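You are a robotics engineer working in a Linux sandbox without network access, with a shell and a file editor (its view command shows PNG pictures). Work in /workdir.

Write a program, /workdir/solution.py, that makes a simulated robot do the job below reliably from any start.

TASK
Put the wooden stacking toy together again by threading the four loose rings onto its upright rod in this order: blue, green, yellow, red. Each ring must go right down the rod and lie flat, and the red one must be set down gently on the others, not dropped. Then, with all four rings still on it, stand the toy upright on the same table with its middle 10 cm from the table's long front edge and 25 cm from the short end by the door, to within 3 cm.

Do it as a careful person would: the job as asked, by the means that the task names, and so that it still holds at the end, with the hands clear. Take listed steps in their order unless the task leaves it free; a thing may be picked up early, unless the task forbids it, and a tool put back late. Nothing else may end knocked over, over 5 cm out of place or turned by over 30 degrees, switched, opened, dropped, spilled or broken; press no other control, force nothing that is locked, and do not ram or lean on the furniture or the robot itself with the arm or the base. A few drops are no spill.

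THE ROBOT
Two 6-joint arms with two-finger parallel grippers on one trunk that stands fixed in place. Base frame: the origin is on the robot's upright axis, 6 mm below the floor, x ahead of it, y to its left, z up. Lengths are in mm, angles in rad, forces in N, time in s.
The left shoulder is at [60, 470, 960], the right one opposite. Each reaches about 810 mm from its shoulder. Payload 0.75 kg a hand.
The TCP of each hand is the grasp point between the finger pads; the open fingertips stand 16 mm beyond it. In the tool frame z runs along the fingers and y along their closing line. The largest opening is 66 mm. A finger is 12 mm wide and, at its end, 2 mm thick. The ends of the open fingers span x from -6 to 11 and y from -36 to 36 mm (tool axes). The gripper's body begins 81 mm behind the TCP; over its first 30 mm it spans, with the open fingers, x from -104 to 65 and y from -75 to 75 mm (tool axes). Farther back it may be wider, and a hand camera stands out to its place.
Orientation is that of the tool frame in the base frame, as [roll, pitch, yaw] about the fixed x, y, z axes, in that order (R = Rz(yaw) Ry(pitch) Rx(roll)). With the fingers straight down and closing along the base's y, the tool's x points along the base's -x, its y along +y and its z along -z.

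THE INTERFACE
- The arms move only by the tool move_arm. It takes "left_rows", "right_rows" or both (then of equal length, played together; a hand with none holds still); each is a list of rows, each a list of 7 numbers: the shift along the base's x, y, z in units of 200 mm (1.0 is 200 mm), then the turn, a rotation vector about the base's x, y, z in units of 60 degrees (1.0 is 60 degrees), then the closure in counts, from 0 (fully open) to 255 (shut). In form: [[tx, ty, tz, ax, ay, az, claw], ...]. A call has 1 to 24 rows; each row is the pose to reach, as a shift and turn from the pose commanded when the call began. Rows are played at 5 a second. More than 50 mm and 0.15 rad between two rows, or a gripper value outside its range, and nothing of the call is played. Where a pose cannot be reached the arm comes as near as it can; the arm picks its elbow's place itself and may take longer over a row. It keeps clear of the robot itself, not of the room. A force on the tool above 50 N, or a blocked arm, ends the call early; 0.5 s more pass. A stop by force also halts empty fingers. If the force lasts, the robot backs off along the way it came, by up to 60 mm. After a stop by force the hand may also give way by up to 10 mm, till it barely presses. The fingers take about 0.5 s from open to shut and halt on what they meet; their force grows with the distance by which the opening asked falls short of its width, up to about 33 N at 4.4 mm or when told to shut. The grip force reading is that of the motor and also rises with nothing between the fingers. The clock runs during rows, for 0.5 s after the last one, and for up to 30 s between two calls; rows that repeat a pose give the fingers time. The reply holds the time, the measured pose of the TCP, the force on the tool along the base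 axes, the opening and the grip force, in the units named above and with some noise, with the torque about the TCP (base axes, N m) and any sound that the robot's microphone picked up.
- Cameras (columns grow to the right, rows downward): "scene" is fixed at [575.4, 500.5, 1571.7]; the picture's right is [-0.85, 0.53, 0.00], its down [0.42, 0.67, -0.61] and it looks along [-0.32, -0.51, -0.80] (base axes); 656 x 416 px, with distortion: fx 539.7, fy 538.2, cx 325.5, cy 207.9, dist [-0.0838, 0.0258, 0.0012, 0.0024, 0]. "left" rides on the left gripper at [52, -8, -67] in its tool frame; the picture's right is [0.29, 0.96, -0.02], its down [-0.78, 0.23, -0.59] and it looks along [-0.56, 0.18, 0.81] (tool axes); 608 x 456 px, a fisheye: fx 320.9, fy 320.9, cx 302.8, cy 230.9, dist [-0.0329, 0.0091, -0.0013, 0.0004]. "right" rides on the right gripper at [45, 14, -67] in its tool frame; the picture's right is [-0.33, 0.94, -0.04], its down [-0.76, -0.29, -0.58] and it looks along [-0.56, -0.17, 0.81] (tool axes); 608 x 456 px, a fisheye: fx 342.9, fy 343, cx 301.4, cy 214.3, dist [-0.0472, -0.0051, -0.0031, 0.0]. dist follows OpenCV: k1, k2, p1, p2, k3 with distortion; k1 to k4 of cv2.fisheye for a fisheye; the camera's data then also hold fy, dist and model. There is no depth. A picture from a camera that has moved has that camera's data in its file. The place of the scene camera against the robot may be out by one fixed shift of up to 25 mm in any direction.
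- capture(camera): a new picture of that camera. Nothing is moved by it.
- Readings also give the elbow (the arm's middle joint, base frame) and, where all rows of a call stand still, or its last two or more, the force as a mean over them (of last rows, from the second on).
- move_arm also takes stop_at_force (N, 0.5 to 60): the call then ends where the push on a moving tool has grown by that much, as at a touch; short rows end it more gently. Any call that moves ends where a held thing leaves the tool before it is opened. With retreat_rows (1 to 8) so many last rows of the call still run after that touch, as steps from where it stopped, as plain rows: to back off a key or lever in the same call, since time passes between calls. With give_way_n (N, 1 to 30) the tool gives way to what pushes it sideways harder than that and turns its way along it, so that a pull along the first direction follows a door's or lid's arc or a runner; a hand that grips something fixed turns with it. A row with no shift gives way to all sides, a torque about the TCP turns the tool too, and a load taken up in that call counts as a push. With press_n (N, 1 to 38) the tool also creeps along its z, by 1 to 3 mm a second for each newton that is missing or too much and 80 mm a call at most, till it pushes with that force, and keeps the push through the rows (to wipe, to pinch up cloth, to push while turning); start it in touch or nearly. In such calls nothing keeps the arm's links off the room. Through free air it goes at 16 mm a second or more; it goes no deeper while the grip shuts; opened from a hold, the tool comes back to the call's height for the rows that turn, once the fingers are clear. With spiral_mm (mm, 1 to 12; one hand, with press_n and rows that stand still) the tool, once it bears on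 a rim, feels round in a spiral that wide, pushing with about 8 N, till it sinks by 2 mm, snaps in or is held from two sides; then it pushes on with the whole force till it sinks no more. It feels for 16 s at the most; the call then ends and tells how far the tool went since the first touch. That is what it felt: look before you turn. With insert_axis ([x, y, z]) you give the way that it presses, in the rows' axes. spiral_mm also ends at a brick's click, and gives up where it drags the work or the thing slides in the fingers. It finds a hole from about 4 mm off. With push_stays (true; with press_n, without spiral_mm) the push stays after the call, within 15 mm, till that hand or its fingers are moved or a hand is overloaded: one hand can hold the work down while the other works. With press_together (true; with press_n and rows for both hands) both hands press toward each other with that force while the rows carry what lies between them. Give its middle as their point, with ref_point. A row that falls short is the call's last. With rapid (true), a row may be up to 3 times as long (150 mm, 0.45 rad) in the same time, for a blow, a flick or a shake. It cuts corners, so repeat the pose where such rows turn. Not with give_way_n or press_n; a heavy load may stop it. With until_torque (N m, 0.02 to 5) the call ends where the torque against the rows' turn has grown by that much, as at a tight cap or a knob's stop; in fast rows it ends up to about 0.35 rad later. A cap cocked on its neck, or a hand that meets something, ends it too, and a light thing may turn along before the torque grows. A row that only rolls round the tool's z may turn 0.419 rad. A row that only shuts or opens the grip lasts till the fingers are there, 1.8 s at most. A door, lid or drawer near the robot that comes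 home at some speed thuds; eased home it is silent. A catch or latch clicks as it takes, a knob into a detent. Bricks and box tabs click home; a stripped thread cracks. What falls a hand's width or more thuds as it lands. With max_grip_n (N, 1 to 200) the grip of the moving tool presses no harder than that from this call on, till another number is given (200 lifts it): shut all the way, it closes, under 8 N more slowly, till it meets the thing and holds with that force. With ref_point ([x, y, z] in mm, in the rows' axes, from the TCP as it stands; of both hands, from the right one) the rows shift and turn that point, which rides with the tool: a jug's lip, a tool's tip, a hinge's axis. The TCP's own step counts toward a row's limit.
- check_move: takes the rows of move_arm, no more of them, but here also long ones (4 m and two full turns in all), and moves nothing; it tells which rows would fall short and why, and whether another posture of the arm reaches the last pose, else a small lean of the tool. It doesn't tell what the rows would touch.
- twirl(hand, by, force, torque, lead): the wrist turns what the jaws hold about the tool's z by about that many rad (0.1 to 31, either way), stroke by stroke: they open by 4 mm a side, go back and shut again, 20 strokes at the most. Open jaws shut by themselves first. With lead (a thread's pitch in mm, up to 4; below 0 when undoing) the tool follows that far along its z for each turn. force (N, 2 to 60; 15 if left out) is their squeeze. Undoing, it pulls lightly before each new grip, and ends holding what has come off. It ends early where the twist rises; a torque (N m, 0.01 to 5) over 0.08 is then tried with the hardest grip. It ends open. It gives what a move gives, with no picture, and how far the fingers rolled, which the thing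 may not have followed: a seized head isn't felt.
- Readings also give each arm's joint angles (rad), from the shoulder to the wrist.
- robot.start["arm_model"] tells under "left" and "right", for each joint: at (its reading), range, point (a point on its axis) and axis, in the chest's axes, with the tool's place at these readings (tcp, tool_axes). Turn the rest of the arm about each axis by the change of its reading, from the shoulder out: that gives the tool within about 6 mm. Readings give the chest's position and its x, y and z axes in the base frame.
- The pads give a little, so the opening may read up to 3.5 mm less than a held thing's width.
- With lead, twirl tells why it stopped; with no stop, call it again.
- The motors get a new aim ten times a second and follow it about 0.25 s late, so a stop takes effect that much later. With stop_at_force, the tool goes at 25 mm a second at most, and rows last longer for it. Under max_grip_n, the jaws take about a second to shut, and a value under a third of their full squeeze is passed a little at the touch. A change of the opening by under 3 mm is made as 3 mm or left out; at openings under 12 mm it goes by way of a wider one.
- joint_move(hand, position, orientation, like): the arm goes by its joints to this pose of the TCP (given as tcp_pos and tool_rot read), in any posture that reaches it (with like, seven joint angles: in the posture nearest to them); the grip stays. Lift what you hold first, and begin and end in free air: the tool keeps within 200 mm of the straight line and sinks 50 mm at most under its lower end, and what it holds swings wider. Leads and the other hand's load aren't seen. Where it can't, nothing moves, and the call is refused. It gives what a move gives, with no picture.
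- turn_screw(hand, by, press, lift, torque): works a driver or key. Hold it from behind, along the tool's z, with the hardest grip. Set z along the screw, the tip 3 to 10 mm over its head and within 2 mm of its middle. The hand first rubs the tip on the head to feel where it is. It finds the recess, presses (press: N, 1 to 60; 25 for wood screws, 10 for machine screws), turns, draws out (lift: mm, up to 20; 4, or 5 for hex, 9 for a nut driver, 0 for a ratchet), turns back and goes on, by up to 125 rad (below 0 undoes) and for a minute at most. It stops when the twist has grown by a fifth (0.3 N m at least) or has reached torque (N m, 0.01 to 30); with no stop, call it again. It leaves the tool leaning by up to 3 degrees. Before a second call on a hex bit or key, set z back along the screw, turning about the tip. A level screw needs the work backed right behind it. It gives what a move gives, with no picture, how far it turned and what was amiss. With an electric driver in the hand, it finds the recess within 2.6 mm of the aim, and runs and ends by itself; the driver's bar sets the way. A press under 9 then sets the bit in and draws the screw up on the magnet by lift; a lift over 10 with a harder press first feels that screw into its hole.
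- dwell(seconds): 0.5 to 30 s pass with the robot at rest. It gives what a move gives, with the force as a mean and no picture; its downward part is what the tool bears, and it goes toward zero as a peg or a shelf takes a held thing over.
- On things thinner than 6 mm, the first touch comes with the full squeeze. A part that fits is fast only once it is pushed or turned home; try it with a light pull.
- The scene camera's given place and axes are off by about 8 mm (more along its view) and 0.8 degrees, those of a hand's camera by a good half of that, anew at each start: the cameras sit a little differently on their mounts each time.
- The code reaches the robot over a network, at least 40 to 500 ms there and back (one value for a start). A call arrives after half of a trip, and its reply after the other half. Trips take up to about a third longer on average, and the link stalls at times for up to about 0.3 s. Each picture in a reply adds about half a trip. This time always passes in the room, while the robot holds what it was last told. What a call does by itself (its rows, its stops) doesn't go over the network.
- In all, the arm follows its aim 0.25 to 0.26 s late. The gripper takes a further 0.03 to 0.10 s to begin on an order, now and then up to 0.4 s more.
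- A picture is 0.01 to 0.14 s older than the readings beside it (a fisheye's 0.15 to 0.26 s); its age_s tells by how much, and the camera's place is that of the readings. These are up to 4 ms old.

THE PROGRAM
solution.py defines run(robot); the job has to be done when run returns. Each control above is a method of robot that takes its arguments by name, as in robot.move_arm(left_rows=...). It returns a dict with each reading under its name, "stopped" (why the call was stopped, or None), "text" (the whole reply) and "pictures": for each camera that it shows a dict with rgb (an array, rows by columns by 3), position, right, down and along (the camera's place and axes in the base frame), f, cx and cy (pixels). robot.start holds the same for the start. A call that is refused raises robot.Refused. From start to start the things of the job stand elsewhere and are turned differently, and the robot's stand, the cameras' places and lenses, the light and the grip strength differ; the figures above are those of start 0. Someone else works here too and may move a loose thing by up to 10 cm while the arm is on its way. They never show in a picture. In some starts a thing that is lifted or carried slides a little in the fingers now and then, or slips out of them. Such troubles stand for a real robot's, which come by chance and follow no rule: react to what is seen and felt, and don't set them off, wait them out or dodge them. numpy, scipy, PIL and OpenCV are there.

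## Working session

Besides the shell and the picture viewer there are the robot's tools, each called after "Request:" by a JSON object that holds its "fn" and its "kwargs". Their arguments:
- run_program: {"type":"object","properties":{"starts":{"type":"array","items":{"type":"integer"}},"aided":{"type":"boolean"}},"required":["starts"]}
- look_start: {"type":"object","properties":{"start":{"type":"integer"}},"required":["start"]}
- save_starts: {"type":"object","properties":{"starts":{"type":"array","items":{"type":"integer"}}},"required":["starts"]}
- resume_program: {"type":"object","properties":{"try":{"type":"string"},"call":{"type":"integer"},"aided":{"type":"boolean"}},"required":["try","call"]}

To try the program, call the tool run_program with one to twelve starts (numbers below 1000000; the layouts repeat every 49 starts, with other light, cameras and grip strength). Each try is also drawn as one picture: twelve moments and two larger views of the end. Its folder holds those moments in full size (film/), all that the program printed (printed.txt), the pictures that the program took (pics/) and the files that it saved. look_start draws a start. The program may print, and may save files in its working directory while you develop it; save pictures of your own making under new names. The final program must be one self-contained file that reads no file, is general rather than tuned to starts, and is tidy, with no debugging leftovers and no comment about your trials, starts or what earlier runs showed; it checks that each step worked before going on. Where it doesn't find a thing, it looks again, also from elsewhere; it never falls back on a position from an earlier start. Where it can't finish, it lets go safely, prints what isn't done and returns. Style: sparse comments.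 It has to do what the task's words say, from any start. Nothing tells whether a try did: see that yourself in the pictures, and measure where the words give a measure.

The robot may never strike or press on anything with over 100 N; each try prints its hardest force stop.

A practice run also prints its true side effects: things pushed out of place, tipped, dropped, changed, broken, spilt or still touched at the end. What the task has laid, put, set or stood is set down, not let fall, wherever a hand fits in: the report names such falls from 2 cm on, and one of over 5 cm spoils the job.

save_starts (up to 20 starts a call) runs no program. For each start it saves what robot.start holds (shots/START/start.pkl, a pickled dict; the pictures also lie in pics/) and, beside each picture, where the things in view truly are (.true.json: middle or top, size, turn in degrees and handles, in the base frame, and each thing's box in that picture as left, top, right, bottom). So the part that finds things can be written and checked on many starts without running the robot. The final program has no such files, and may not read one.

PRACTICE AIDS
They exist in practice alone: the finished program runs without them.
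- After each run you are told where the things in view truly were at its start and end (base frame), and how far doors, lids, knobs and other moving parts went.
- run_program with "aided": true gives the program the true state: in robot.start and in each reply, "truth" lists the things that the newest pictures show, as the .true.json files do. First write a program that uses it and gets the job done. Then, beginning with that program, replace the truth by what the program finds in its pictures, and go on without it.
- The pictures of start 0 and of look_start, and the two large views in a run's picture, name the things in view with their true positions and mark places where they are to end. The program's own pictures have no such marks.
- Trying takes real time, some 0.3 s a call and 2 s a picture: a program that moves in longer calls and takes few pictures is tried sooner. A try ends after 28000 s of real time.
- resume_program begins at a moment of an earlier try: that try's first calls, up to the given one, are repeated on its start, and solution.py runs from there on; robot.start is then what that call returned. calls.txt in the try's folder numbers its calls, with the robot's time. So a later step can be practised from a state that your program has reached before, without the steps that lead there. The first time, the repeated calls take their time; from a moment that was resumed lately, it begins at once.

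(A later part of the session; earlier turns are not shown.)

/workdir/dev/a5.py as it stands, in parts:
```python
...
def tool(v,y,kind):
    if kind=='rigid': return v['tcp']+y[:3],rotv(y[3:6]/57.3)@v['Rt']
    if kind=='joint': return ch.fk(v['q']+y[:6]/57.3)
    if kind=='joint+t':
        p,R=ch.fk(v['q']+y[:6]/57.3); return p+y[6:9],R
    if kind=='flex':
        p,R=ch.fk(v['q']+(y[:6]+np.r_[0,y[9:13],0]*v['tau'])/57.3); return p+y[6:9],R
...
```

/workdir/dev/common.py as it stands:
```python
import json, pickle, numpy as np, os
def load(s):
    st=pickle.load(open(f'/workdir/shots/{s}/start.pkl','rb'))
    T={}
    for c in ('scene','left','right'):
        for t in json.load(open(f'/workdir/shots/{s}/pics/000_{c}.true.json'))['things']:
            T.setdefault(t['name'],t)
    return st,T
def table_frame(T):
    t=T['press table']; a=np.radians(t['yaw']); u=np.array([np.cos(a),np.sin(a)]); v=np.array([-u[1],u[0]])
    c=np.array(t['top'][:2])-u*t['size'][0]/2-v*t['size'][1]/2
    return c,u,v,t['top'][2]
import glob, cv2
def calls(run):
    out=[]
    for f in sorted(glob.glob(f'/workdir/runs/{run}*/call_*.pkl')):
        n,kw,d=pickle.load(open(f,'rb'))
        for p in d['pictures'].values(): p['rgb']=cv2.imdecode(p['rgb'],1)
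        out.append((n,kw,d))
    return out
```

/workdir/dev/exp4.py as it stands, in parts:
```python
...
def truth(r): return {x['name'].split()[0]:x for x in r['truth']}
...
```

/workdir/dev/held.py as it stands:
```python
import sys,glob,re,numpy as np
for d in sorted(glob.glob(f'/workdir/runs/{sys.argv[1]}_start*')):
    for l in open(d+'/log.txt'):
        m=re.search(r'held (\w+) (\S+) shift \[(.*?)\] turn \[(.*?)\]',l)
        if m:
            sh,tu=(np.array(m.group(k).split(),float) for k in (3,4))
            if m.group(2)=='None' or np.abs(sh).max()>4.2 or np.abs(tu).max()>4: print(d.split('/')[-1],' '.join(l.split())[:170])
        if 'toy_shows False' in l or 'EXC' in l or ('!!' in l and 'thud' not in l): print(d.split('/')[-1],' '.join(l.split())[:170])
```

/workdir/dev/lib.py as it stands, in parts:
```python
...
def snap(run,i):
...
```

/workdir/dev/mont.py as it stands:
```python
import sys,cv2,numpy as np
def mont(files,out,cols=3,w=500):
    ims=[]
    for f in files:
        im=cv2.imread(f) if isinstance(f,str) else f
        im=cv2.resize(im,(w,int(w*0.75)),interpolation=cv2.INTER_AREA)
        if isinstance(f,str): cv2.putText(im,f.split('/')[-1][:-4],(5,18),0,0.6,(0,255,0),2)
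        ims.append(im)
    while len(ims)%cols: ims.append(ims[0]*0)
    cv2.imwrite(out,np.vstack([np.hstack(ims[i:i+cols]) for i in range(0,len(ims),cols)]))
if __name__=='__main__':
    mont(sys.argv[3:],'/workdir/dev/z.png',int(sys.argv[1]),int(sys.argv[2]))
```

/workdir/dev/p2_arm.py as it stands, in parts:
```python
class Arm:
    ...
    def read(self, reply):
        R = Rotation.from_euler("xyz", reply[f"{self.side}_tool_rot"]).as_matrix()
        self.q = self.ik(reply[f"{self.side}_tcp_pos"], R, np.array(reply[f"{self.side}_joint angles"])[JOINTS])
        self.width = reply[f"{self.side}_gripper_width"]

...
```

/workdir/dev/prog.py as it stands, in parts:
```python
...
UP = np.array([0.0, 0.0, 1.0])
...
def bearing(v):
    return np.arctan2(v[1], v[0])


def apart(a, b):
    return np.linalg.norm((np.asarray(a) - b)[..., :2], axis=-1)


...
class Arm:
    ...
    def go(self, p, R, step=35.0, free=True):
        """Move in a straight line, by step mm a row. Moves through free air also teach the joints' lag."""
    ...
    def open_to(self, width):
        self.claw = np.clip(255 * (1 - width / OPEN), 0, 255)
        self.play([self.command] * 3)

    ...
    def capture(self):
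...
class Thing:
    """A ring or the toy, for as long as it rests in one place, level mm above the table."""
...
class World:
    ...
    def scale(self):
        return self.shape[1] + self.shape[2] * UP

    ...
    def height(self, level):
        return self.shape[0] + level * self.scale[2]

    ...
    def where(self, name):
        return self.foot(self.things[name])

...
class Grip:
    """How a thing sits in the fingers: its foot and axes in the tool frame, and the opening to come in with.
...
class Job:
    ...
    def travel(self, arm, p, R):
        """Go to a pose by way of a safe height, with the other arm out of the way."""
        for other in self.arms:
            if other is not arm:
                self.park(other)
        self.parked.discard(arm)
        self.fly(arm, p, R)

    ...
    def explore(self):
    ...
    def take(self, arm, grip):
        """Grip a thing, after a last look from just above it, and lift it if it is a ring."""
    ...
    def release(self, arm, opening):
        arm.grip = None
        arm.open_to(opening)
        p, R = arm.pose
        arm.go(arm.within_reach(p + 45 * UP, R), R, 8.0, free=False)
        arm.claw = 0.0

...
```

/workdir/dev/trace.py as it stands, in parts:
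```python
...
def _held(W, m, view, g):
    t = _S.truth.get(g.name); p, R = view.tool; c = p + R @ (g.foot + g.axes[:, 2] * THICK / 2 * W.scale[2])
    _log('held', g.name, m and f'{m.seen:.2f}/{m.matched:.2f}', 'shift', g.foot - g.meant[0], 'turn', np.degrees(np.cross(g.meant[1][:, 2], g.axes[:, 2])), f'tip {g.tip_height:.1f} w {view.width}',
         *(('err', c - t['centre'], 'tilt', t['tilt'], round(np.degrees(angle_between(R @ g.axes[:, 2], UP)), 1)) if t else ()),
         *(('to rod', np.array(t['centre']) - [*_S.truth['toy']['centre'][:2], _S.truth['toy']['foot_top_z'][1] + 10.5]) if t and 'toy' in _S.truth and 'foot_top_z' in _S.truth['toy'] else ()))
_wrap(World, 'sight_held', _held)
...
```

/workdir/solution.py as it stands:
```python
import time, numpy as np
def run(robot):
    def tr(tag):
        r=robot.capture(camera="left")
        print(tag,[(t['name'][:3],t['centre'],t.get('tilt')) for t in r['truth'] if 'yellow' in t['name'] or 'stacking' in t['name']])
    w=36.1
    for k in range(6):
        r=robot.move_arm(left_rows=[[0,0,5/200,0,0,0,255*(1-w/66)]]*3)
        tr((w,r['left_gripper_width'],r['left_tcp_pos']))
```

Request:
{"fn": "resume_program", "kwargs": {"try": "015_start31", "call": 90, "aided": true}}

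```text
start 31: the program ran to its end; ended at 160 s after 12 calls; force stops 0; side effects: stacking rings yellow is still touched; picture: runs/018_start31/film.png
truly, at the start (base frame, mm): blue ring middle [364.0, 210.0, 733.0], turned 142.0 degrees; stacking rings middle [280.0, 301.0, 788.0], turned 156.0 degrees; green ring middle [442.0, 141.0, 733.0], turned 142.0 degrees; yellow ring middle [526.0, 69.0, 733.0], turned -25.0 degrees; red ring middle [470.0, 269.0, 733.0], turned -124.0 degrees; press table top [1025.0, 66.0, 722.0], turned -38.0 degrees; heat press platen middle [654.0, 470.0, 987.0], turned to 49.9 degrees (shut 0.0, open 50.0); heat press middle [660.0, 438.0, 800.0], turned -38.0 degrees
truly, at the end (base frame, mm): blue ring middle [277.0, 307.0, 745.0], turned 140.0 degrees; stacking rings middle [276.0, 308.0, 788.0], turned 155.0 degrees; green ring middle [277.0, 308.0, 766.0], turned 141.0 degrees; yellow ring middle [277.0, 310.0, 875.0], turned -21.0 degrees; red ring middle [470.0, 269.0, 733.0], turned -124.0 degrees; press table top [1025.0, 66.0, 722.0], turned -38.0 degrees; heat press power switch middle [662.0, 222.0, 800.0], turned to -0.0 degrees (shut 0.0, open 48.0); heat press middle [660.0, 438.0, 800.0], turned -38.0 degrees; heat press platen middle [654.0, 470.0, 987.0], turned to 49.9 degrees (shut 0.0, open 50.0)
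truly, parts that move: heat press platen turns from 0 (shut) to 50 (open) degrees: 49.9 at the start, 49.9 to 49.9 on the way, 49.9 at the end; heat press power switch turns from 0 (shut) to 48 (open) degrees: -0 at the start, -0 to -0 on the way, -0 at the end
(36.1, 35.9, [264.2, 279.5, 871.8]) [('sta', [278.0, 307.0, 788.0], 0), ('yel', [280.0, 309.0, 856.0], 0)]
(36.1, 35.9, [261.6, 281.8, 872.0]) [('sta', [276.0, 308.0, 788.0], 0), ('yel', [278.0, 311.0, 856.0], 2)]
(36.1, 35.9, [260.9, 282.9, 875.6]) [('sta', [276.0, 308.0, 788.0], 0), ('yel', [276.0, 312.0, 860.0], 2)]
(36.1, 35.9, [261.5, 282.4, 880.4]) [('sta', [276.0, 308.0, 788.0], 0), ('yel', [277.0, 311.0, 865.0], 2)]
(36.1, 35.9, [261.5, 282.2, 885.8]) [('sta', [276.0, 308.0, 788.0], 0), ('yel', [277.0, 310.0, 870.0], 2)]
(36.1, 35.9, [261.5, 282.1, 890.8]) [('sta', [276.0, 308.0, 788.0], 0), ('yel', [277.0, 310.0, 875.0], 2)]
```

```bash
cd /workdir/dev && cat > rel.py <<'E'
from lib import *
import re
rows=[]
for pre in sys.argv[1:]:
  for f in sorted(glob.glob(f'/workdir/runs/{pre}_*/log.txt')):
    run=f.split('/')[-2]; L=open(f).read().split('\n')
    for k,l in enumerate(L):
        if re.search(r'\]   release',l) and 'confirm' in ''.join(L[k:k+6]):
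            hs=[x for x in L[k-4:k] if 'held' in x]
            if not hs or 'red' in hs[-1]: continue
            h=hs[-1]; i=int(h[1:4]); j=int([x for x in L[k:k+10] if ' see ' in x][0][1:4])
            W,v=snap(run,i); _,v2=snap(run,j); W,v=snap(run,i); g=v.arm.grip
            if 'toy' not in v.truth or 'toy' not in v2.truth: continue
            R=v.tool[1]; d=(np.array(v2.truth['toy']['centre'])-v.truth['toy']['centre'])@R
            o=(np.array(v.truth[g.name]['centre'])-v.truth['toy']['centre'])*[1,1,0]@R
            z=v.truth[g.name]['centre'][2]-v.truth['toy']['foot_top_z'][1]-10.5*W.scale[2]
            snd=[x[1:4]+x[x.index('['  ,2):][:40] for x in L[k:k+5] if '!!' in x]
            rows.append((g.tip_height,f"{run} {g.name:6s} tilt {np.degrees(g.tilt):.0f} s{g.side:2d} tip {g.tip_height:4.1f} depth {-z:4.1f} off {o[0]:4.1f} {o[1]*g.side:4.1f} toy {d[0]:4.1f} {d[1]*g.side:4.1f} {i} {snd}"))
for r in sorted(rows): print(r[1])
E
python3 rel.py 014 015
```

```text
015_start33 yellow tilt 12 s 1 tip  6.5 depth  7.7 off -1.4  0.0 toy  0.1  5.7 128 []
014_start19 blue   tilt 12 s 1 tip  6.8 depth  8.8 off -1.4  0.1 toy -0.3  3.6 39 [" 40['heard: thud']"]
015_start31 yellow tilt 12 s 1 tip  6.9 depth  6.4 off -0.1  1.4 toy  0.0  0.0 89 []
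014_start17 yellow tilt 12 s 1 tip  7.2 depth  8.6 off  0.7 -0.7 toy  0.1  1.4 128 []
015_start18 yellow tilt 12 s 1 tip  7.2 depth  7.5 off  0.6  0.8 toy  1.0  6.6 127 []
015_start26 yellow tilt 12 s 1 tip  7.4 depth  7.4 off  0.0  0.0 toy  0.0  0.0 123 []
014_start14 green  tilt 12 s 1 tip  7.5 depth  8.8 off -0.7 -0.7 toy -0.5  3.6 61 [" 62['heard: thud']"]
015_start33 green  tilt 12 s 1 tip  7.6 depth  8.7 off  0.0  1.4 toy  0.0  2.8 71 []
014_start23 yellow tilt 12 s 1 tip  7.6 depth  6.5 off  0.0  0.0 toy  0.0  0.0 131 []
015_start34 green  tilt 12 s 1 tip  7.7 depth  7.7 off -1.4 -0.1 toy  0.0  0.0 61 [" 62['heard: thud']"]
015_start35 green  tilt 12 s 1 tip  7.7 depth  8.7 off  0.0  0.0 toy  0.0  0.0 61 []
015_start27 yellow tilt 12 s 1 tip  7.8 depth  7.4 off -1.3  1.5 toy -0.7 -2.1 121 []
014_start15 blue   tilt 12 s 1 tip  7.8 depth  7.7 off -1.4  0.2 toy  0.6 -0.8 37 [" 38['heard: thud']"]
015_start29 yellow tilt 12 s 1 tip  7.9 depth  7.0 off -0.7  0.7 toy  0.0  0.0 120 []
014_start22 green  tilt 12 s 1 tip  7.9 depth  7.5 off -2.0  2.2 toy -3.1  6.5 63 []
015_start30 green  tilt 12 s 1 tip  7.9 depth  8.9 off -1.4  1.4 toy  0.0  0.0 61 []
015_start26 green  tilt 12 s 1 tip  8.1 depth  8.4 off -0.7  0.7 toy  0.0  0.0 63 []
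015_start30 blue   tilt 12 s 1 tip  8.1 depth  9.0 off -0.7 -0.7 toy  0.0  0.0 37 [" 38['heard: thud']"]
015_start32 yellow tilt 12 s 1 tip  8.1 depth  7.7 off -0.7 -0.7 toy -0.0 -1.4 94 []
014_start4 green  tilt 12 s 1 tip  8.2 depth  8.5 off -0.8  2.1 toy  0.0  0.0 64 []
015_start31 green  tilt 12 s 1 tip  8.2 depth  8.4 off -1.5  1.3 toy  2.5  3.1 63 [" 64['heard: thud']"]
014_start15 yellow tilt 12 s 1 tip  8.3 depth  8.7 off -0.2 -1.4 toy  0.0  0.0 117 []
014_start21 green  tilt 12 s 1 tip  8.4 depth  9.5 off -1.4 -0.1 toy  0.0  0.0 61 [" 62['heard: thud']"]
014_start22 yellow tilt 12 s 1 tip  8.4 depth  7.5 off -1.4  0.0 toy  0.0  0.0 120 []
014_start17 blue   tilt 12 s 1 tip  8.4 depth  8.5 off  0.0  1.4 toy -4.2 -2.7 37 [" 38['heard: thud']"]
015_start31 blue   tilt 12 s 1 tip  8.4 depth  8.4 off -1.4 -0.1 toy  0.1 -1.4 39 []
014_start14 yellow tilt 24 s 1 tip  8.5 depth  7.8 off -0.6  0.7 toy  0.0  0.0 86 []
014_start21 yellow tilt 27 s 1 tip  8.5 depth  8.5 off -1.3 -0.1 toy -0.6 -0.8 87 []
015_start29 green  tilt 18 s 1 tip  8.6 depth 10.0 off -0.7  0.7 toy  0.0  0.0 63 []
015_start26 blue   tilt 12 s 1 tip  8.6 depth  7.5 off  0.6  2.1 toy  0.7  0.7 39 [" 40['heard: thud']"]
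015_start27 blue   tilt 12 s 1 tip  8.6 depth  7.4 off -1.3  1.5 toy -0.7 -0.7 37 [" 38['heard: thud']"]
015_start30 yellow tilt 12 s 1 tip  8.7 depth  7.9 off -0.7 -0.7 toy -0.7 -0.7 113 []
015_start29 blue   tilt 12 s 1 tip  8.7 depth  9.9 off -0.7  2.1 toy  0.7  0.7 37 [" 38['heard: thud']"]
014_start19 green  tilt 12 s 1 tip  8.7 depth  8.8 off -1.3  1.5 toy  0.0  0.0 63 [" 64['heard: thud']"]
015_start27 green  tilt 18 s 1 tip  8.8 depth  8.4 off -2.0  0.8 toy  1.4  1.4 63 []
015_start18 blue   tilt 12 s 1 tip  8.8 depth 10.4 off  1.7 -1.1 toy  0.5  0.8 45 [" 46['heard: thud']"]
014_start4 blue   tilt 12 s 1 tip  8.8 depth  8.5 off -0.7  0.7 toy  0.0  0.0 38 [" 39['heard: thud']"]
015_start34 blue   tilt 12 s 1 tip  8.9 depth  9.7 off -1.5  1.3 toy -0.7  0.7 37 [" 38['heard: thud']"]
015_start33 blue   tilt 12 s 1 tip  8.9 depth  9.7 off -1.4  0.0 toy -0.7 -0.7 47 [" 48['heard: thud']"]
015_start18 green  tilt 15 s 1 tip  9.0 depth  9.4 off -0.5 -0.8 toy  0.0  0.0 69 [" 70['heard: thud']"]
014_start21 blue   tilt 12 s 1 tip  9.1 depth  9.5 off -0.7  0.7 toy  0.0  0.0 37 [" 38['heard: thud']"]
015_start32 green  tilt 12 s 1 tip  9.2 depth  8.7 off -1.4  1.4 toy -0.7  0.7 62 [" 63['heard: thud']"]
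015_start35 blue   tilt 12 s 1 tip  9.2 depth  8.7 off -1.6  1.2 toy -0.8  0.6 37 [" 38['heard: thud']"]
015_start32 blue   tilt 12 s 1 tip  9.2 depth  8.7 off -0.0  1.4 toy -3.4 -2.2 38 [" 39['heard: thud']"]
014_start17 green  tilt 12 s 1 tip  9.3 depth 10.5 off  0.1  1.4 toy  0.0  0.0 61 []
015_start25 yellow tilt 12 s 1 tip  9.4 depth  8.4 off -2.1 -0.6 toy  0.0  0.0 122 []
014_start22 blue   tilt 12 s 1 tip  9.4 depth  8.5 off -1.4  0.1 toy  0.1  1.4 38 [" 39['heard: thud']"]
014_start24 green  tilt 12 s 1 tip  9.5 depth  7.8 off -1.3  1.5 toy -2.1 -0.5 93 []
015_start28 yellow tilt 12 s 1 tip  9.5 depth  9.9 off -0.6 -0.8 toy -1.0  2.0 116 []
014_start23 blue   tilt 9 s 1 tip  9.5 depth  9.5 off  0.0  0.0 toy  0.0  0.0 39 [" 40['heard: thud']"]
014_start16 blue   tilt 12 s 1 tip  9.6 depth  9.4 off -0.6  2.2 toy -0.5  3.6 37 [" 38['heard: thud']"]
014_start14 blue   tilt 12 s 1 tip  9.7 depth  9.8 off -2.8  0.1 toy  0.0  0.0 37 [" 38['heard: thud']"]
014_start18 green  tilt 15 s 1 tip  9.8 depth 10.4 off -0.7  0.6 toy  0.4  3.6 66 []
015_start28 blue   tilt 12 s 1 tip  9.8 depth  9.9 off -0.2  1.4 toy -0.8  0.6 40 [" 41['heard: thud']"]
014_start15 green  tilt 18 s 1 tip 10.0 depth 10.6 off -0.3  2.2 toy -1.8 -2.6 61 [" 62['heard: thud']"]
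015_start25 green  tilt 18 s 1 tip 10.0 depth 10.4 off -1.3  0.1 toy  0.0  0.0 65 [" 66['heard: thud']"]
014_start4 yellow tilt 12 s 1 tip 10.0 depth  9.5 off -0.0  1.4 toy  0.0  0.0 132 []
014_start18 blue   tilt 12 s 1 tip 10.0 depth  9.4 off  1.3  1.5 toy -0.1  1.4 40 [" 41['heard: thud']"]
014_start24 yellow tilt 12 s 1 tip 10.1 depth 10.9 off  1.4 -0.1 toy -0.9  5.8 145 []
014_start20 blue   tilt 12 s 1 tip 10.3 depth 10.5 off  0.6  0.8 toy -2.9 -4.0 37 [" 38['heard: thud']"]
014_start16 green  tilt 12 s 1 tip 10.3 depth 10.4 off -0.7  0.7 toy  0.1  1.4 61 []
014_start16 yellow tilt 12 s 1 tip 10.3 depth 10.5 off -0.7  0.7 toy  0.2  5.7 117 []
015_start35 yellow tilt 24 s 1 tip 10.4 depth 10.7 off -0.2  1.4 toy  0.0  0.0 89 []
014_start20 green  tilt 12 s 1 tip 10.5 depth 11.5 off -1.0  2.0 toy  0.0  0.0 63 [" 64['heard: thud']"]
014_start20 yellow tilt 27 s 1 tip 10.6 depth 10.5 off -0.9  2.0 toy  0.0  0.0 88 []
015_start28 green  tilt 12 s 1 tip 10.6 depth  9.9 off  0.0  0.0 toy -0.8  0.6 68 [" 69['heard: thud']"]
014_start19 yellow tilt 12 s 1 tip 11.2 depth 11.9 off  0.0  1.4 toy  0.0  0.0 119 []
015_start25 blue   tilt 12 s 1 tip 11.3 depth 11.4 off -0.7  0.7 toy  0.0  0.0 38 [" 39['heard: thud']"]
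014_start23 green  tilt 15 s 1 tip 12.5 depth 10.5 off -0.6  0.8 toy  0.0  0.0 73 []
014_start24 blue   tilt 12 s 1 tip 13.1 depth  8.8 off  0.1  1.4 toy  0.7  0.6 37 [" 38['heard: thud']"]
```

```bash
cd /workdir/dev && awk '/stack blue/{f=1} /stack green/{f=0} f' ../runs/014_start24/log.txt | cut -c1-200 | head -30; echo; awk '/stack green/{f=1} /stack yellow/{f=0} f' ../runs/014_start23/log.txt | cut -c1-200 | head -50;  python3 held.py 015 | cut -c1-200
```

```text
[ 19    36] stack blue
[ 19    36]  take left Grip(blue tilt 12 side 1 w 42.8)
[ 22    44]   open_to 55.8 -> 56.1
[ 23    46]   go l [405.7   7.9 832.3] err [0.4 0.1 0. ] [0.  0.1 0.2] w 56.1
[ 24    46]   see l b0.92/0.86[ 0.3 -2.8] g0.69/0.77[-0.4 -2.6] y0.67/0.63[-1.6 -3.5] r0.62/0.80[ 0.6 -3.3] [771.1 103.8  -0.6]
[ 25    49]   go l [406.5   8.1 816.7] err [-0.8  0.4 -2.6] [ 0.3 -0.1 -0.2] w 56.1
[ 26    52]   go l [407.6   6.8 797.8] err [-0.8 -0.8  1.6] [-0.  -0.2 -0.2] w 56.1
[ 27    53]   open_to 0 -> 41.1
[ 28    55]   go l [407.6   6.8 835.8] err [-1.2 -1.2  2.5] [-0.3 -0.2 -0.4] w 41.1
[ 28    55]  thread left
[ 28    55]   aim_at_rod left
[ 31    61]    held blue 0.69/0.91 shift [ 1.1 -0.6  3.1] turn [ 0.   0.9 -0. ] tip 11.9 w 41.1 err [ 0.4 -1.9  0.7] tilt 1 0.9 to rod [62.  53.  20.5]
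[ 31    61]    see l y0.58/0.61[-1.4 -3.5] t0.74/0.70[ 2.2 -1.7] [771.3 103.8  -0.7]
[ 33    66]    go l [327.1 107.2 945.7] err [-0.2  0.8  2.3] [-0.3 -0.2  0.1] w 41.1
[ 34    66]    held blue 0.69/0.73 shift [0.7 0.2 2.8] turn [-2.8  0.1  0.6] tip 13.1 w 41.1 err [ 0.6 -1.9  1.2] tilt 1 3.1 to rod [ 2.   1.  11.5]
[ 34    66]    see l  [771.3 103.8  -0.7]
[ 34    66]    toy_shows True 30 0.72
[ 35    69]    go l [327.6 107.7 940.9] err [ 0.2 -0.  -0.1] [ 0.1 -0.1  0.2] w 41.1
[ 36    71]   go l [327.6 107.7 927.9] err [0.  0.4 1.8] [0.  0.1 0.2] w 41.1
[ 37    71]   held blue 0.69/0.80 shift [ 1.  -0.6  3. ] turn [-0.1  0.7  0. ] tip 11.8 w 41.1 err [ 1.  -1.7  1.1] tilt 3 2.8 to rod [ 1.   1.  -8.5]
[ 37    71]   see l  [771.3 103.8  -0.7]
[ 37    71]   toy_shows True 30 0.80
[ 37    71]   release left 48.1
[ 38    74]     !! move_arm None ['heard: thud']
[ 38    74]    open_to 48.1 -> 48.2
[ 39    77]    go l [327.6 108.1 974.5] err [-0.   0.2 -0.7] [ 0.1 -0.1 -0.3] w 48.2
[ 39    77]   confirm left blue
[ 41    79]    see l b*0.86/0.76[ 2.  -2.5] g1.00/0.91[-0.1 -2.7] y1.00/0.75[-1.3 -3.6] r1.00/0.84[ 0.8 -3.3] t*1.00/0.81[ 2.  -2.2] [771.1 103.8  -0.7]
[ 43    83]    see l b0.86/0.96[ 1.9 -2.4] r1.00/0.86[ 0.9 -3.4] t1.00/0.86[ 2.2 -2.4] [771.2 103.8  -0.8]

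[ 45    83] stack green
[ 45    83]  take left Grip(green tilt 12 side 1 w 35.4)
[ 48    90]   open_to 48.4 -> 48.6
[ 49    92]   go l [426.   -0.4 780.2] err [ 0.2 -2.2  0.9] [-0.3 -0.4  0.1] w 48.6
[ 50    92]   see l g*0.67/0.77[-4.4  0.5] y0.80/0.78[-4.5  0.3] [721.3 100.5  -0.5]
[ 50    92]   EXC Trouble('the green ring has moved')
[ 50    92] let_go
[ 50    92]  release left 60.6
[ 51    94]   open_to 60.6 -> 60.8
[ 52    97]   go l [426.2  -2.5 826.1] err [0.6 0.6 1.9] [-0.  -0.4  0. ] w 60.8
[ 52    97] stack green
[ 52    97]  take left Grip(green tilt 15 side 1 w 35.4)
[ 56   103]   open_to 48.4 -> 48.6
[ 57   105]   go l [520.2  31.5 780.6] err [-0.1 -1.  -1.8] [-0.1 -0.3 -0. ] w 48.6
[ 58   105]   see l g0.92/0.86[-5.1  0.5] y0.34/0.77[-5.2  0.7] [721.4 100.4  -0.5]
[ 59   108]   go l [519.5  31.5 766.7] err [-3.7  3.2 -6.6] [ 0.8  0.4 -0.2] w 48.6
[ 60   110]   go l [519.5  31.5 766.7] err [ 0.3 -0.6 -3. ] [ 0.4  0.  -0.4] w 48.6
[ 61   111]   go l [519.5  31.5 766.7] err [ 0.6 -2.2  2.7] [-0.  -0.  -0.1] w 48.6
[ 62   113]   go l [521.3  29.9 748.1] err [ 0.2 -1.1  2.1] [-0.1  0.  -0. ] w 48.6
[ 63   115]   open_to 0 -> 33.8
[ 64   117]   go l [521.3  29.9 786.1] err [-0.3  0.   3.2] [-0.4  0.   0.3] w 33.4
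[ 64   117]  thread left
[ 64   117]   aim_at_rod left
[ 67   123]    held green 0.69/0.95 shift [-1.6 -0.3  3.6] turn [-0.7 -7.3  0.2] tip 12.4 w 33.4 err [-5.5  0.2  2.3] tilt 7 7.0 to rod [63.  51.  19.5]
[ 67   123]    see l b0.59/0.84[-4.9  0.3] y0.94/0.68[-5.4  0.7] t1.00/0.67[-5.2 -0.2] [721.1 100.4  -0.5]
[ 69   128]    go l [271.  164.  891.5] err [-0.9 -0.5 -0.4] [ 0.   0.1 -0. ] w 33.4
[ 70   128]    held green 0.69/0.95 shift [-1.8 -0.4  4. ] turn [-0.1 -7.8  0. ] tip 12.5 w 33.4 err [-6.  -0.   1.2] tilt 1 0.7 to rod [ 0.  -1.   7.5]
[ 70   128]    see l b0.36/0.91[-5.   0.3] y1.00/0.64[-5.5  0.7] [721.1 100.4  -0.4]
[ 71   131]    go l [270.9 163.9 885.6] err [-0.1  0.3 -1.5] [ 0.  -0.2  0.2] w 33.4
[ 72   132]   go l [270.9 163.9 872.6] err [-0.1  0.4 -0.3] [ 0.  -0.2  0.1] w 33.4
[ 73   132]   held green 0.69/0.84 shift [-1.8 -0.1  3.8] turn [-1.7 -7.6  0.4] tip 13.0 w 33.4 err [-6.3  0.1  1.3] tilt 0 1.7 to rod [  1.    0.  -10.5]
[ 73   132]   see l b0.34/0.91[-5.   0.2] y1.00/0.70[-5.5  0.6] [721.1 100.4  -0.4]
[ 73   132]   release left 40.4
[ 74   135]    open_to 40.4 -> 40.3
[ 75   138]    go l [271.6 165.  916.5] err [-0.5  1.3 -1. ] [0.2 0.  0.1] w 40.3
[ 75   138]   confirm left green
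[ 77   139]    see l g*0.88/0.82[-5.2 -0.2] y1.00/0.73[-5.6  0.4] r0.80/0.88[-5.8  0.1] t*1.00/0.89[-5.7 -0.2] [721.5 100.5  -0.5]
[ 79   143]    see l g0.88/0.89[-5.4 -0.2] r1.00/0.91[-5.9 -0. ] t1.00/0.97[-5.8 -0.4] [721.6 100.5  -0.5]
015_start25 [137 260] EXC Trouble('the red ring has moved')
015_start30 [ 72 131] EXC Trouble('the yellow ring has moved')
015_start31 [ 99 169] EXC Unseen('the yellow ring does not lie on the toy')
015_start31 [112 194] !! move_arm stopped in row 16 (left hand): the arm was blocked (hand on something outside); the commanded pose is now the measured one ['stops so far: 1', 'stop
015_start31 [112 194] EXC Trouble('the left arm stopped short (stopped in row 16 (left hand): the arm was blocked (hand on something outside); the commanded pose is now the measured 
015_start31 [113 196] !! move_arm None ['stops so far: 1']
015_start31 [114 196] !! joint_move None ['stops so far: 1']
015_start31 [115 199] !! move_arm None ['stops so far: 1']
015_start31 [116 201] !! move_arm None ['stops so far: 1']
015_start31 [118 204] !! move_arm None ['stops so far: 1']
015_start31 [120 208] !! move_arm None ['stops so far: 1']
015_start31 [122 211] !! move_arm None ['stops so far: 1']
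015_start31 [124 214] !! move_arm None ['stops so far: 1']
015_start31 [126 218] !! move_arm None ['stops so far: 1']
015_start31 [127 219] !! move_arm stopped in row 1 (left hand): the arm was blocked (hand on something outside); the commanded pose is now the measured one ['stops so far: 2', 'stopp
015_start31 [127 219] EXC Trouble('the left arm stopped short (stopped in row 1 (left hand): the arm was blocked (hand on something outside); the commanded pose is now the measured o
015_start31 [128 220] !! move_arm None ['stops so far: 2']
015_start31 [129 221] !! joint_move None ['stops so far: 2']
015_start31 [130 223] !! move_arm None ['stops so far: 2']
015_start31 [131 226] !! move_arm None ['stops so far: 2']
015_start31 [133 229] !! move_arm None ['stops so far: 2']
015_start31 [135 232] !! move_arm None ['stops so far: 2']
015_start31 [137 235] !! move_arm None ['stops so far: 2']
015_start31 [139 239] !! move_arm None ['stops so far: 2']
015_start31 [141 244] !! move_arm stopped in row 16 (left hand): the arm was blocked (hand on something outside); the commanded pose is now the measured one ['stops so far: 3', 'stop
015_start31 [141 244] EXC Trouble('the left arm stopped short (stopped in row 16 (left hand): the arm was blocked (hand on something outside); the commanded pose is now the measured 
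015_start31 [142 245] !! move_arm None ['stops so far: 3']
015_start31 [143 246] !! joint_move None ['stops so far: 3']
015_start31 [144 248] !! move_arm None ['stops so far: 3']
015_start31 [145 250] !! move_arm None ['stops so far: 3']
015_start31 [147 253] !! move_arm None ['stops so far: 3']
015_start31 [149 257] !! move_arm None ['stops so far: 3']
015_start31 [151 260] !! move_arm None ['stops so far: 3']
015_start31 [153 263] !! move_arm None ['stops so far: 3']
015_start31 [155 268] !! move_arm None ['stops so far: 3']
015_start31 [156 269] !! move_arm stopped in row 3 (left hand): the force on the tool passed its limit at 50 N (the readings are from after the stop); the commanded pose is now the m
015_start31 [156 269] EXC Trouble('the left arm stopped short (stopped in row 3 (left hand): the force on the tool passed its limit at 50 N (the readings are from after the stop); th
015_start31 [157 270] !! move_arm None ['stops so far: 4, the hardest at 50 N']
015_start31 [158 271] !! joint_move None ['stops so far: 4, the hardest at 50 N']
015_start31 [159 273] !! move_arm None ['stops so far: 4, the hardest at 50 N']
015_start31 [160 276] !! move_arm None ['stops so far: 4, the hardest at 50 N']
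015_start32 [ 73 125] EXC Trouble('the yellow ring has moved')
015_start33 [ 24 49] EXC Trouble('the blue ring has moved')
015_start34 [117 233] EXC Lost('the yellow ring was not found')
015_start35 [100 173] EXC Trouble('the red ring has moved')
```

```bash
cd /workdir/dev && cat > exp5.py <<'E'

def run(robot):
    job = Job(robot); job.explore(); W = job.world; arm = job.arms[0]
    rng = np.random.default_rng(1); job.HOVER = 14.0
    def truth(name):
        r = robot.capture(camera='left'); return [t for t in r['truth'] if name in t['name']][0]
    for trial in range(24):
        name = ('blue', 'green')[trial % 2]; force = (200, 14)[trial // 2 % 2]; tip = (4.0, 7.0, 10.5)[trial // 4 % 3]
        g = Grip(W, name, np.radians(12), 1)
        g.foot = g.foot + g.axes[:, 2] * (8.4 - tip); g.meant = g.foot, g.axes; g.entry = g.entry + g.axes[:, 2] * (8.4 - tip)
        robot.move_arm(left_rows=[[0, 0, 0, 0, 0, 0, arm.claw]], max_grip_n=force)
        az = bearing(W.where(name) - arm.shoulder) + rng.uniform(-0.25, 0.25)
        job.approach = lambda *a: (0, az)
        job.travel = (lambda *a: Job.travel(job, *a)) if trial == 0 else (lambda a, p, R: a.go(p, R, 20))
        try: job.take(arm, g)
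        except Trouble as e:
            print(trial, e); job.release(arm, 60); continue
        t0 = truth(name); w = arm.width
        arm.grip = None; arm.open_to(w + 7)
        t1 = truth(name); z0 = W.height(10.5)
        s = f"{name} F{force} tip {tip} w {w} tilt {t0['tilt']} lifted {t0['centre'][2] - z0:.0f} after {t1['centre'][2] - z0:.0f} moved {apart(t1['centre'], np.array(t0['centre'])):.1f}"
        if t1['centre'][2] - z0 > 4:
            p, R = arm.pose; p = p - (t1['centre'][2] - z0) * UP
            for d in (0, 2, 4, 6):
                arm.go(p - d * UP, R, 3.0, free=False); arm.go(p + 12 * UP, R, 4.0, free=False)
                z = truth(name)['centre'][2] - z0; s += f' STUCK press {d}: {z:.0f}'
                if z < 3: break
        print(s)
        W.things[name] = Thing(name, g.taken_from); job.release(arm, w + 7)
E
cat prog.py exp5.py > ../solution.py
```

```text
(no output)
```

Request:
{"fn": "run_program", "kwargs": {"starts": [31,33,18,22], "aided": true}}

```text
start 31: the program ran to its end; ended at 500 s after 361 calls; force stops 0; side effects: none; picture: runs/019_start31/film.png
truly, at the start (base frame, mm): blue ring middle [364.0, 210.0, 733.0], turned 142.0 degrees; stacking rings middle [280.0, 301.0, 788.0], turned 156.0 degrees; green ring middle [442.0, 141.0, 733.0], turned 142.0 degrees; yellow ring middle [526.0, 69.0, 733.0], turned -25.0 degrees; red ring middle [470.0, 269.0, 733.0], turned -124.0 degrees; press table top [1025.0, 66.0, 722.0], turned -38.0 degrees; heat press platen middle [654.0, 470.0, 987.0], turned to 49.9 degrees (shut 0.0, open 50.0); heat press middle [660.0, 438.0, 800.0], turned -38.0 degrees
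truly, at the end (base frame, mm): blue ring middle [365.0, 201.0, 733.0], turned 153.0 degrees; stacking rings middle [280.0, 301.0, 788.0], turned 156.0 degrees; green ring middle [439.0, 131.0, 733.0], turned 153.0 degrees; yellow ring middle [526.0, 69.0, 733.0], turned -25.0 degrees; red ring middle [470.0, 269.0, 733.0], turned -124.0 degrees; press table top [1025.0, 66.0, 722.0], turned -38.0 degrees; taped coaster middle [660.0, 48.0, 724.0], turned 133.0 degrees; heat press power switch middle [662.0, 222.0, 800.0], turned to -0.0 degrees (shut 0.0, open 48.0); taped coaster middle [752.0, 108.0, 724.0], turned 128.0 degrees; heat press middle [660.0, 438.0, 800.0], turned -38.0 degrees; wrapped mug middle [817.0, -83.0, 769.0], turned -99.0 degrees
truly, parts that move: heat press platen turns from 0 (shut) to 50 (open) degrees: 49.9 at the start, 49.9 to 49.9 on the way, 49.9 at the end; heat press power switch turns from 0 (shut) to 48 (open) degrees: -0 at the start, -0 to -0 on the way, -0 at the end
blue F200 tip 4.0 w 39.5 tilt 0 lifted 15 after 1 moved 2.2
green F200 tip 4.0 w 34.8 tilt 1 lifted 17 after 1 moved 3.6
blue F14 tip 4.0 w 42.4 tilt 0 lifted 14 after 1 moved 2.2
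green F14 tip 4.0 w 34.1 tilt 0 lifted 15 after 1 moved 1.4
blue F200 tip 7.0 w 40.3 tilt 0 lifted 15 after 1 moved 4.1
green F200 tip 7.0 w 35.1 tilt 0 lifted 17 after 1 moved 3.0
blue F14 tip 7.0 w 40.6 tilt 1 lifted 14 after 1 moved 4.0
green F14 tip 7.0 w 34.3 tilt 0 lifted 15 after 1 moved 2.8
blue F200 tip 10.5 w 38.7 tilt 0 lifted 13 after 0 moved 1.0
green F200 tip 10.5 w 34.6 tilt 0 lifted 15 after 0 moved 5.8
blue F14 tip 10.5 w 40.0 tilt 0 lifted 15 after 1 moved 3.2
green F14 tip 10.5 w 34.3 tilt 1 lifted 14 after 1 moved 3.0
blue F200 tip 4.0 w 40.3 tilt 0 lifted 15 after 1 moved 1.4
green F200 tip 4.0 w 33.5 tilt 0 lifted 16 after 1 moved 1.0
blue F14 tip 4.0 w 41.1 tilt 0 lifted 15 after 1 moved 1.0
green F14 tip 4.0 w 35.9 tilt 1 lifted 16 after 1 moved 2.2
blue F200 tip 7.0 w 41.1 tilt 1 lifted 14 after 1 moved 3.6
green F200 tip 7.0 w 34.8 tilt 0 lifted 14 after 1 moved 2.0
blue F14 tip 7.0 w 41.3 tilt 0 lifted 14 after 1 moved 4.0
green F14 tip 7.0 w 35.1 tilt 0 lifted 15 after 1 moved 3.0
blue F200 tip 10.5 w 40.0 tilt 0 lifted 14 after 1 moved 2.8
green F200 tip 10.5 w 34.8 tilt 0 lifted 14 after 1 moved 2.2
blue F14 tip 10.5 w 41.1 tilt 0 lifted 14 after 1 moved 4.1
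green F14 tip 10.5 w 33.3 tilt 0 lifted 16 after 1 moved 4.0

start 33: the program ran to its end; ended at 583 s after 354 calls; force stops 0; side effects: none; picture: runs/019_start33/film.png
truly, at the start (base frame, mm): blue ring middle [371.0, 137.0, 770.0], turned 140.0 degrees; stacking rings middle [286.0, 236.0, 826.0], turned 141.0 degrees; green ring middle [450.0, 65.0, 770.0], turned 140.0 degrees; yellow ring middle [543.0, -28.0, 770.0], turned 179.0 degrees; red ring middle [479.0, 193.0, 770.0], turned -163.0 degrees; press table top [1048.0, -26.0, 759.0], turned -40.0 degrees; heat press platen middle [675.0, 398.0, 1032.0], turned to 49.9 degrees (shut 0.0, open 50.0)
truly, at the end (base frame, mm): blue ring middle [360.0, 141.0, 770.0], turned 139.0 degrees; stacking rings middle [286.0, 236.0, 826.0], turned 141.0 degrees; green ring middle [447.0, 63.0, 770.0], turned 127.0 degrees; yellow ring middle [543.0, -28.0, 770.0], turned 179.0 degrees; red ring middle [479.0, 193.0, 770.0], turned -163.0 degrees; press table top [1048.0, -26.0, 759.0], turned -40.0 degrees; heat press power switch middle [677.0, 143.0, 839.0], turned to -0.0 degrees (shut 0.0, open 48.0); taped coaster middle [673.0, -74.0, 761.0], turned 164.0 degrees; taped coaster middle [764.0, 78.0, 761.0], turned 154.0 degrees; wrapped mug middle [794.0, -111.0, 807.0], turned -117.0 degrees; heat press middle [680.0, 365.0, 839.0], turned -40.0 degrees
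truly, parts that move: heat press platen turns from 0 (shut) to 50 (open) degrees: 49.9 at the start, 49.9 to 49.9 on the way, 49.9 at the end; heat press power switch turns from 0 (shut) to 48 (open) degrees: -0 at the start, -0 to -0 on the way, -0 at the end
blue F200 tip 4.0 w 41.9 tilt 0 lifted 16 after 1 moved 1.4
green F200 tip 4.0 w 35.3 tilt 0 lifted 16 after 1 moved 1.0
blue F14 tip 4.0 w 43.6 tilt 0 lifted 15 after 1 moved 1.4
green F14 tip 4.0 w 36.3 tilt 0 lifted 12 after 1 moved 2.0
blue F200 tip 7.0 w 42.2 tilt 0 lifted 14 after 1 moved 1.0
green F200 tip 7.0 w 35.6 tilt 1 lifted 18 after 1 moved 2.8
blue F14 tip 7.0 w 40.9 tilt 0 lifted 11 after 1 moved 0.0
green F14 tip 7.0 w 34.3 tilt 1 lifted 17 after 1 moved 1.0
blue F200 tip 10.5 w 40.9 tilt 0 lifted 14 after 1 moved 1.0
green F200 tip 10.5 w 35.3 tilt 0 lifted 15 after 1 moved 1.0
blue F14 tip 10.5 w 40.6 tilt 0 lifted 13 after 1 moved 0.0
green F14 tip 10.5 w 36.0 tilt 0 lifted 15 after 1 moved 1.0
blue F200 tip 4.0 w 43.6 tilt 0 lifted 13 after 1 moved 1.0
green F200 tip 4.0 w 36.6 tilt 0 lifted 14 after 1 moved 1.0
blue F14 tip 4.0 w 43.6 tilt 1 lifted 13 after 1 moved 0.0
green F14 tip 4.0 w 36.0 tilt 0 lifted 14 after 1 moved 1.0
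blue F200 tip 7.0 w 42.6 tilt 0 lifted 13 after 1 moved 0.0
green F200 tip 7.0 w 34.6 tilt 0 lifted 17 after 1 moved 1.0
blue F14 tip 7.0 w 42.6 tilt 1 lifted 12 after 1 moved 0.0
green F14 tip 7.0 w 34.3 tilt 0 lifted 14 after 1 moved 1.4
blue F200 tip 10.5 w 40.3 tilt 0 lifted 14 after 1 moved 1.0
green F200 tip 10.5 w 34.0 tilt 1 lifted 17 after 1 moved 1.4
22 the blue ring has moved
green F14 tip 10.5 w 36.0 tilt 0 lifted 14 after 1 moved 1.0

start 18: the program ran to its end; ended at 489 s after 357 calls; force stops 0; side effects: none; picture: runs/019_start18/film.png
truly, at the start (base frame, mm): blue ring middle [426.0, 89.0, 732.0], turned 133.0 degrees; stacking rings middle [359.0, 190.0, 787.0], turned 131.0 degrees; green ring middle [495.0, 9.0, 732.0], turned 133.0 degrees; yellow ring middle [575.0, -80.0, 732.0], turned 163.0 degrees; red ring middle [548.0, 103.0, 732.0], turned -123.0 degrees; press table top [1070.0, -157.0, 721.0], turned -47.0 degrees
truly, at the end (base frame, mm): blue ring middle [408.0, 98.0, 732.0], turned 134.0 degrees; stacking rings middle [358.0, 193.0, 787.0], turned 130.0 degrees; green ring middle [477.0, 5.0, 732.0], turned 177.0 degrees; yellow ring middle [575.0, -80.0, 732.0], turned 163.0 degrees; red ring middle [548.0, 103.0, 732.0], turned -123.0 degrees; press table top [1070.0, -157.0, 721.0], turned -47.0 degrees; heat press power switch middle [725.0, 56.0, 799.0], turned to -0.0 degrees (shut 0.0, open 48.0); taped coaster middle [734.0, -156.0, 723.0], turned 165.0 degrees; taped coaster middle [806.0, -65.0, 723.0], turned 145.0 degrees; heat press middle [754.0, 272.0, 799.0], turned -47.0 degrees; wrapped mug middle [846.0, -239.0, 768.0], turned -96.0 degrees
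truly, parts that move: heat press platen turns from 0 (shut) to 50 (open) degrees: 49.9 at the start, 49.9 to 49.9 on the way, 49.9 at the end; heat press power switch turns from 0 (shut) to 48 (open) degrees: -0 at the start, -0 to -0 on the way, -0 at the end
blue F200 tip 4.0 w 39.5 tilt 1 lifted 15 after -1 moved 7.6
1 the left arm stopped short (out of reach)
blue F14 tip 4.0 w 42.0 tilt 0 lifted 13 after -1 moved 1.4
3 the left arm stopped short (out of reach)
blue F200 tip 7.0 w 40.0 tilt 0 lifted 14 after -1 moved 1.4
5 the green ring has moved
blue F14 tip 7.0 w 42.0 tilt 0 lifted 13 after -1 moved 3.0
7 the left arm stopped short (out of reach)
blue F200 tip 10.5 w 39.2 tilt 1 lifted 14 after -1 moved 1.4
green F200 tip 10.5 w 34.2 tilt 1 lifted 26 after -1 moved 6.4
blue F14 tip 10.5 w 40.0 tilt 1 lifted 12 after -1 moved 1.0
green F14 tip 10.5 w 35.8 tilt 1 lifted 22 after -1 moved 1.0
blue F200 tip 4.0 w 41.0 tilt 1 lifted 14 after -1 moved 1.4
green F200 tip 4.0 w 35.5 tilt 1 lifted 19 after -1 moved 3.2
blue F14 tip 4.0 w 41.2 tilt 1 lifted 13 after -1 moved 3.0
green F14 tip 4.0 w 36.0 tilt 0 lifted 18 after -1 moved 12.0
16 the blue ring has moved
green F200 tip 7.0 w 33.0 tilt 0 lifted 8 after -1 moved 2.2
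blue F14 tip 7.0 w 41.5 tilt 0 lifted 14 after -1 moved 2.2
green F14 tip 7.0 w 34.0 tilt 0 lifted 18 after -1 moved 1.0
blue F200 tip 10.5 w 39.8 tilt 1 lifted 11 after -1 moved 3.0
green F200 tip 10.5 w 33.8 tilt 1 lifted 20 after -1 moved 6.1
blue F14 tip 10.5 w 39.5 tilt 0 lifted 12 after -1 moved 2.2
green F14 tip 10.5 w 33.8 tilt 0 lifted 16 after -1 moved 3.0

start 22: the program ran to its end; ended at 518 s after 361 calls; force stops 0; side effects: none; picture: runs/019_start22/film.png
truly, at the start (base frame, mm): blue ring middle [361.0, 128.0, 746.0], turned 142.0 degrees; stacking rings middle [281.0, 223.0, 802.0], turned 132.0 degrees; green ring middle [441.0, 58.0, 746.0], turned 142.0 degrees; yellow ring middle [542.0, -21.0, 746.0], turned -140.0 degrees; red ring middle [484.0, 172.0, 746.0], turned 67.0 degrees; press table top [1033.0, -18.0, 735.0], turned -38.0 degrees; heat press platen middle [655.0, 391.0, 1004.0], turned to 49.9 degrees (shut 0.0, open 50.0)
truly, at the end (base frame, mm): blue ring middle [382.0, 174.0, 746.0], turned 141.0 degrees; stacking rings middle [281.0, 223.0, 802.0], turned 132.0 degrees; green ring middle [451.0, 58.0, 746.0], turned 132.0 degrees; yellow ring middle [542.0, -21.0, 746.0], turned -140.0 degrees; red ring middle [484.0, 172.0, 746.0], turned 67.0 degrees; press table top [1033.0, -18.0, 735.0], turned -38.0 degrees; taped coaster middle [651.0, -48.0, 737.0], turned 162.0 degrees; heat press power switch middle [663.0, 140.0, 814.0], turned to -0.0 degrees (shut 0.0, open 48.0); taped coaster middle [751.0, 11.0, 737.0], turned -155.0 degrees; heat press middle [661.0, 359.0, 814.0], turned -38.0 degrees; wrapped mug middle [840.0, -98.0, 783.0], turned -132.0 degrees
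truly, parts that move: heat press platen turns from 0 (shut) to 50 (open) degrees: 49.9 at the start, 49.9 to 49.9 on the way, 49.9 at the end; heat press power switch turns from 0 (shut) to 48 (open) degrees: -0 at the start, -0 to -0 on the way, -0 at the end
0 the blue ring has moved
green F200 tip 4.0 w 34.8 tilt 0 lifted 14 after 1 moved 5.0
blue F14 tip 4.0 w 43.1 tilt 0 lifted 15 after 1 moved 2.0
green F14 tip 4.0 w 35.4 tilt 0 lifted 15 after 0 moved 3.6
blue F200 tip 7.0 w 41.7 tilt 1 lifted 12 after 13 moved 3.6 STUCK press 0: 0
green F200 tip 7.0 w 35.3 tilt 0 lifted 16 after 0 moved 1.0
blue F14 tip 7.0 w 40.1 tilt 1 lifted 14 after 0 moved 1.0
green F14 tip 7.0 w 34.6 tilt 0 lifted 13 after 0 moved 3.6
blue F200 tip 10.5 w 40.4 tilt 0 lifted 15 after 0 moved 2.2
green F200 tip 10.5 w 34.2 tilt 0 lifted 14 after 0 moved 2.2
blue F14 tip 10.5 w 39.9 tilt 0 lifted 14 after 0 moved 5.4
green F14 tip 10.5 w 36.3 tilt 0 lifted 15 after 0 moved 4.0
12 the blue ring has moved
green F200 tip 4.0 w 36.1 tilt 0 lifted 14 after 0 moved 5.1
blue F14 tip 4.0 w 42.8 tilt 0 lifted 14 after 0 moved 2.2
green F14 tip 4.0 w 35.2 tilt 0 lifted 14 after 0 moved 4.0
blue F200 tip 7.0 w 41.8 tilt 0 lifted 12 after 0 moved 3.2
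green F200 tip 7.0 w 34.0 tilt 0 lifted 15 after 0 moved 1.0
blue F14 tip 7.0 w 42.2 tilt 0 lifted 13 after 12 moved 2.8 STUCK press 0: 0
green F14 tip 7.0 w 34.1 tilt 1 lifted 14 after 0 moved 5.0
blue F200 tip 10.5 w 39.4 tilt 1 lifted 13 after 0 moved 4.2
green F200 tip 10.5 w 33.5 tilt 0 lifted 17 after 0 moved 3.6
blue F14 tip 10.5 w 40.3 tilt 0 lifted 14 after 0 moved 1.4
green F14 tip 10.5 w 35.5 tilt 0 lifted 16 after 0 moved 3.2
```

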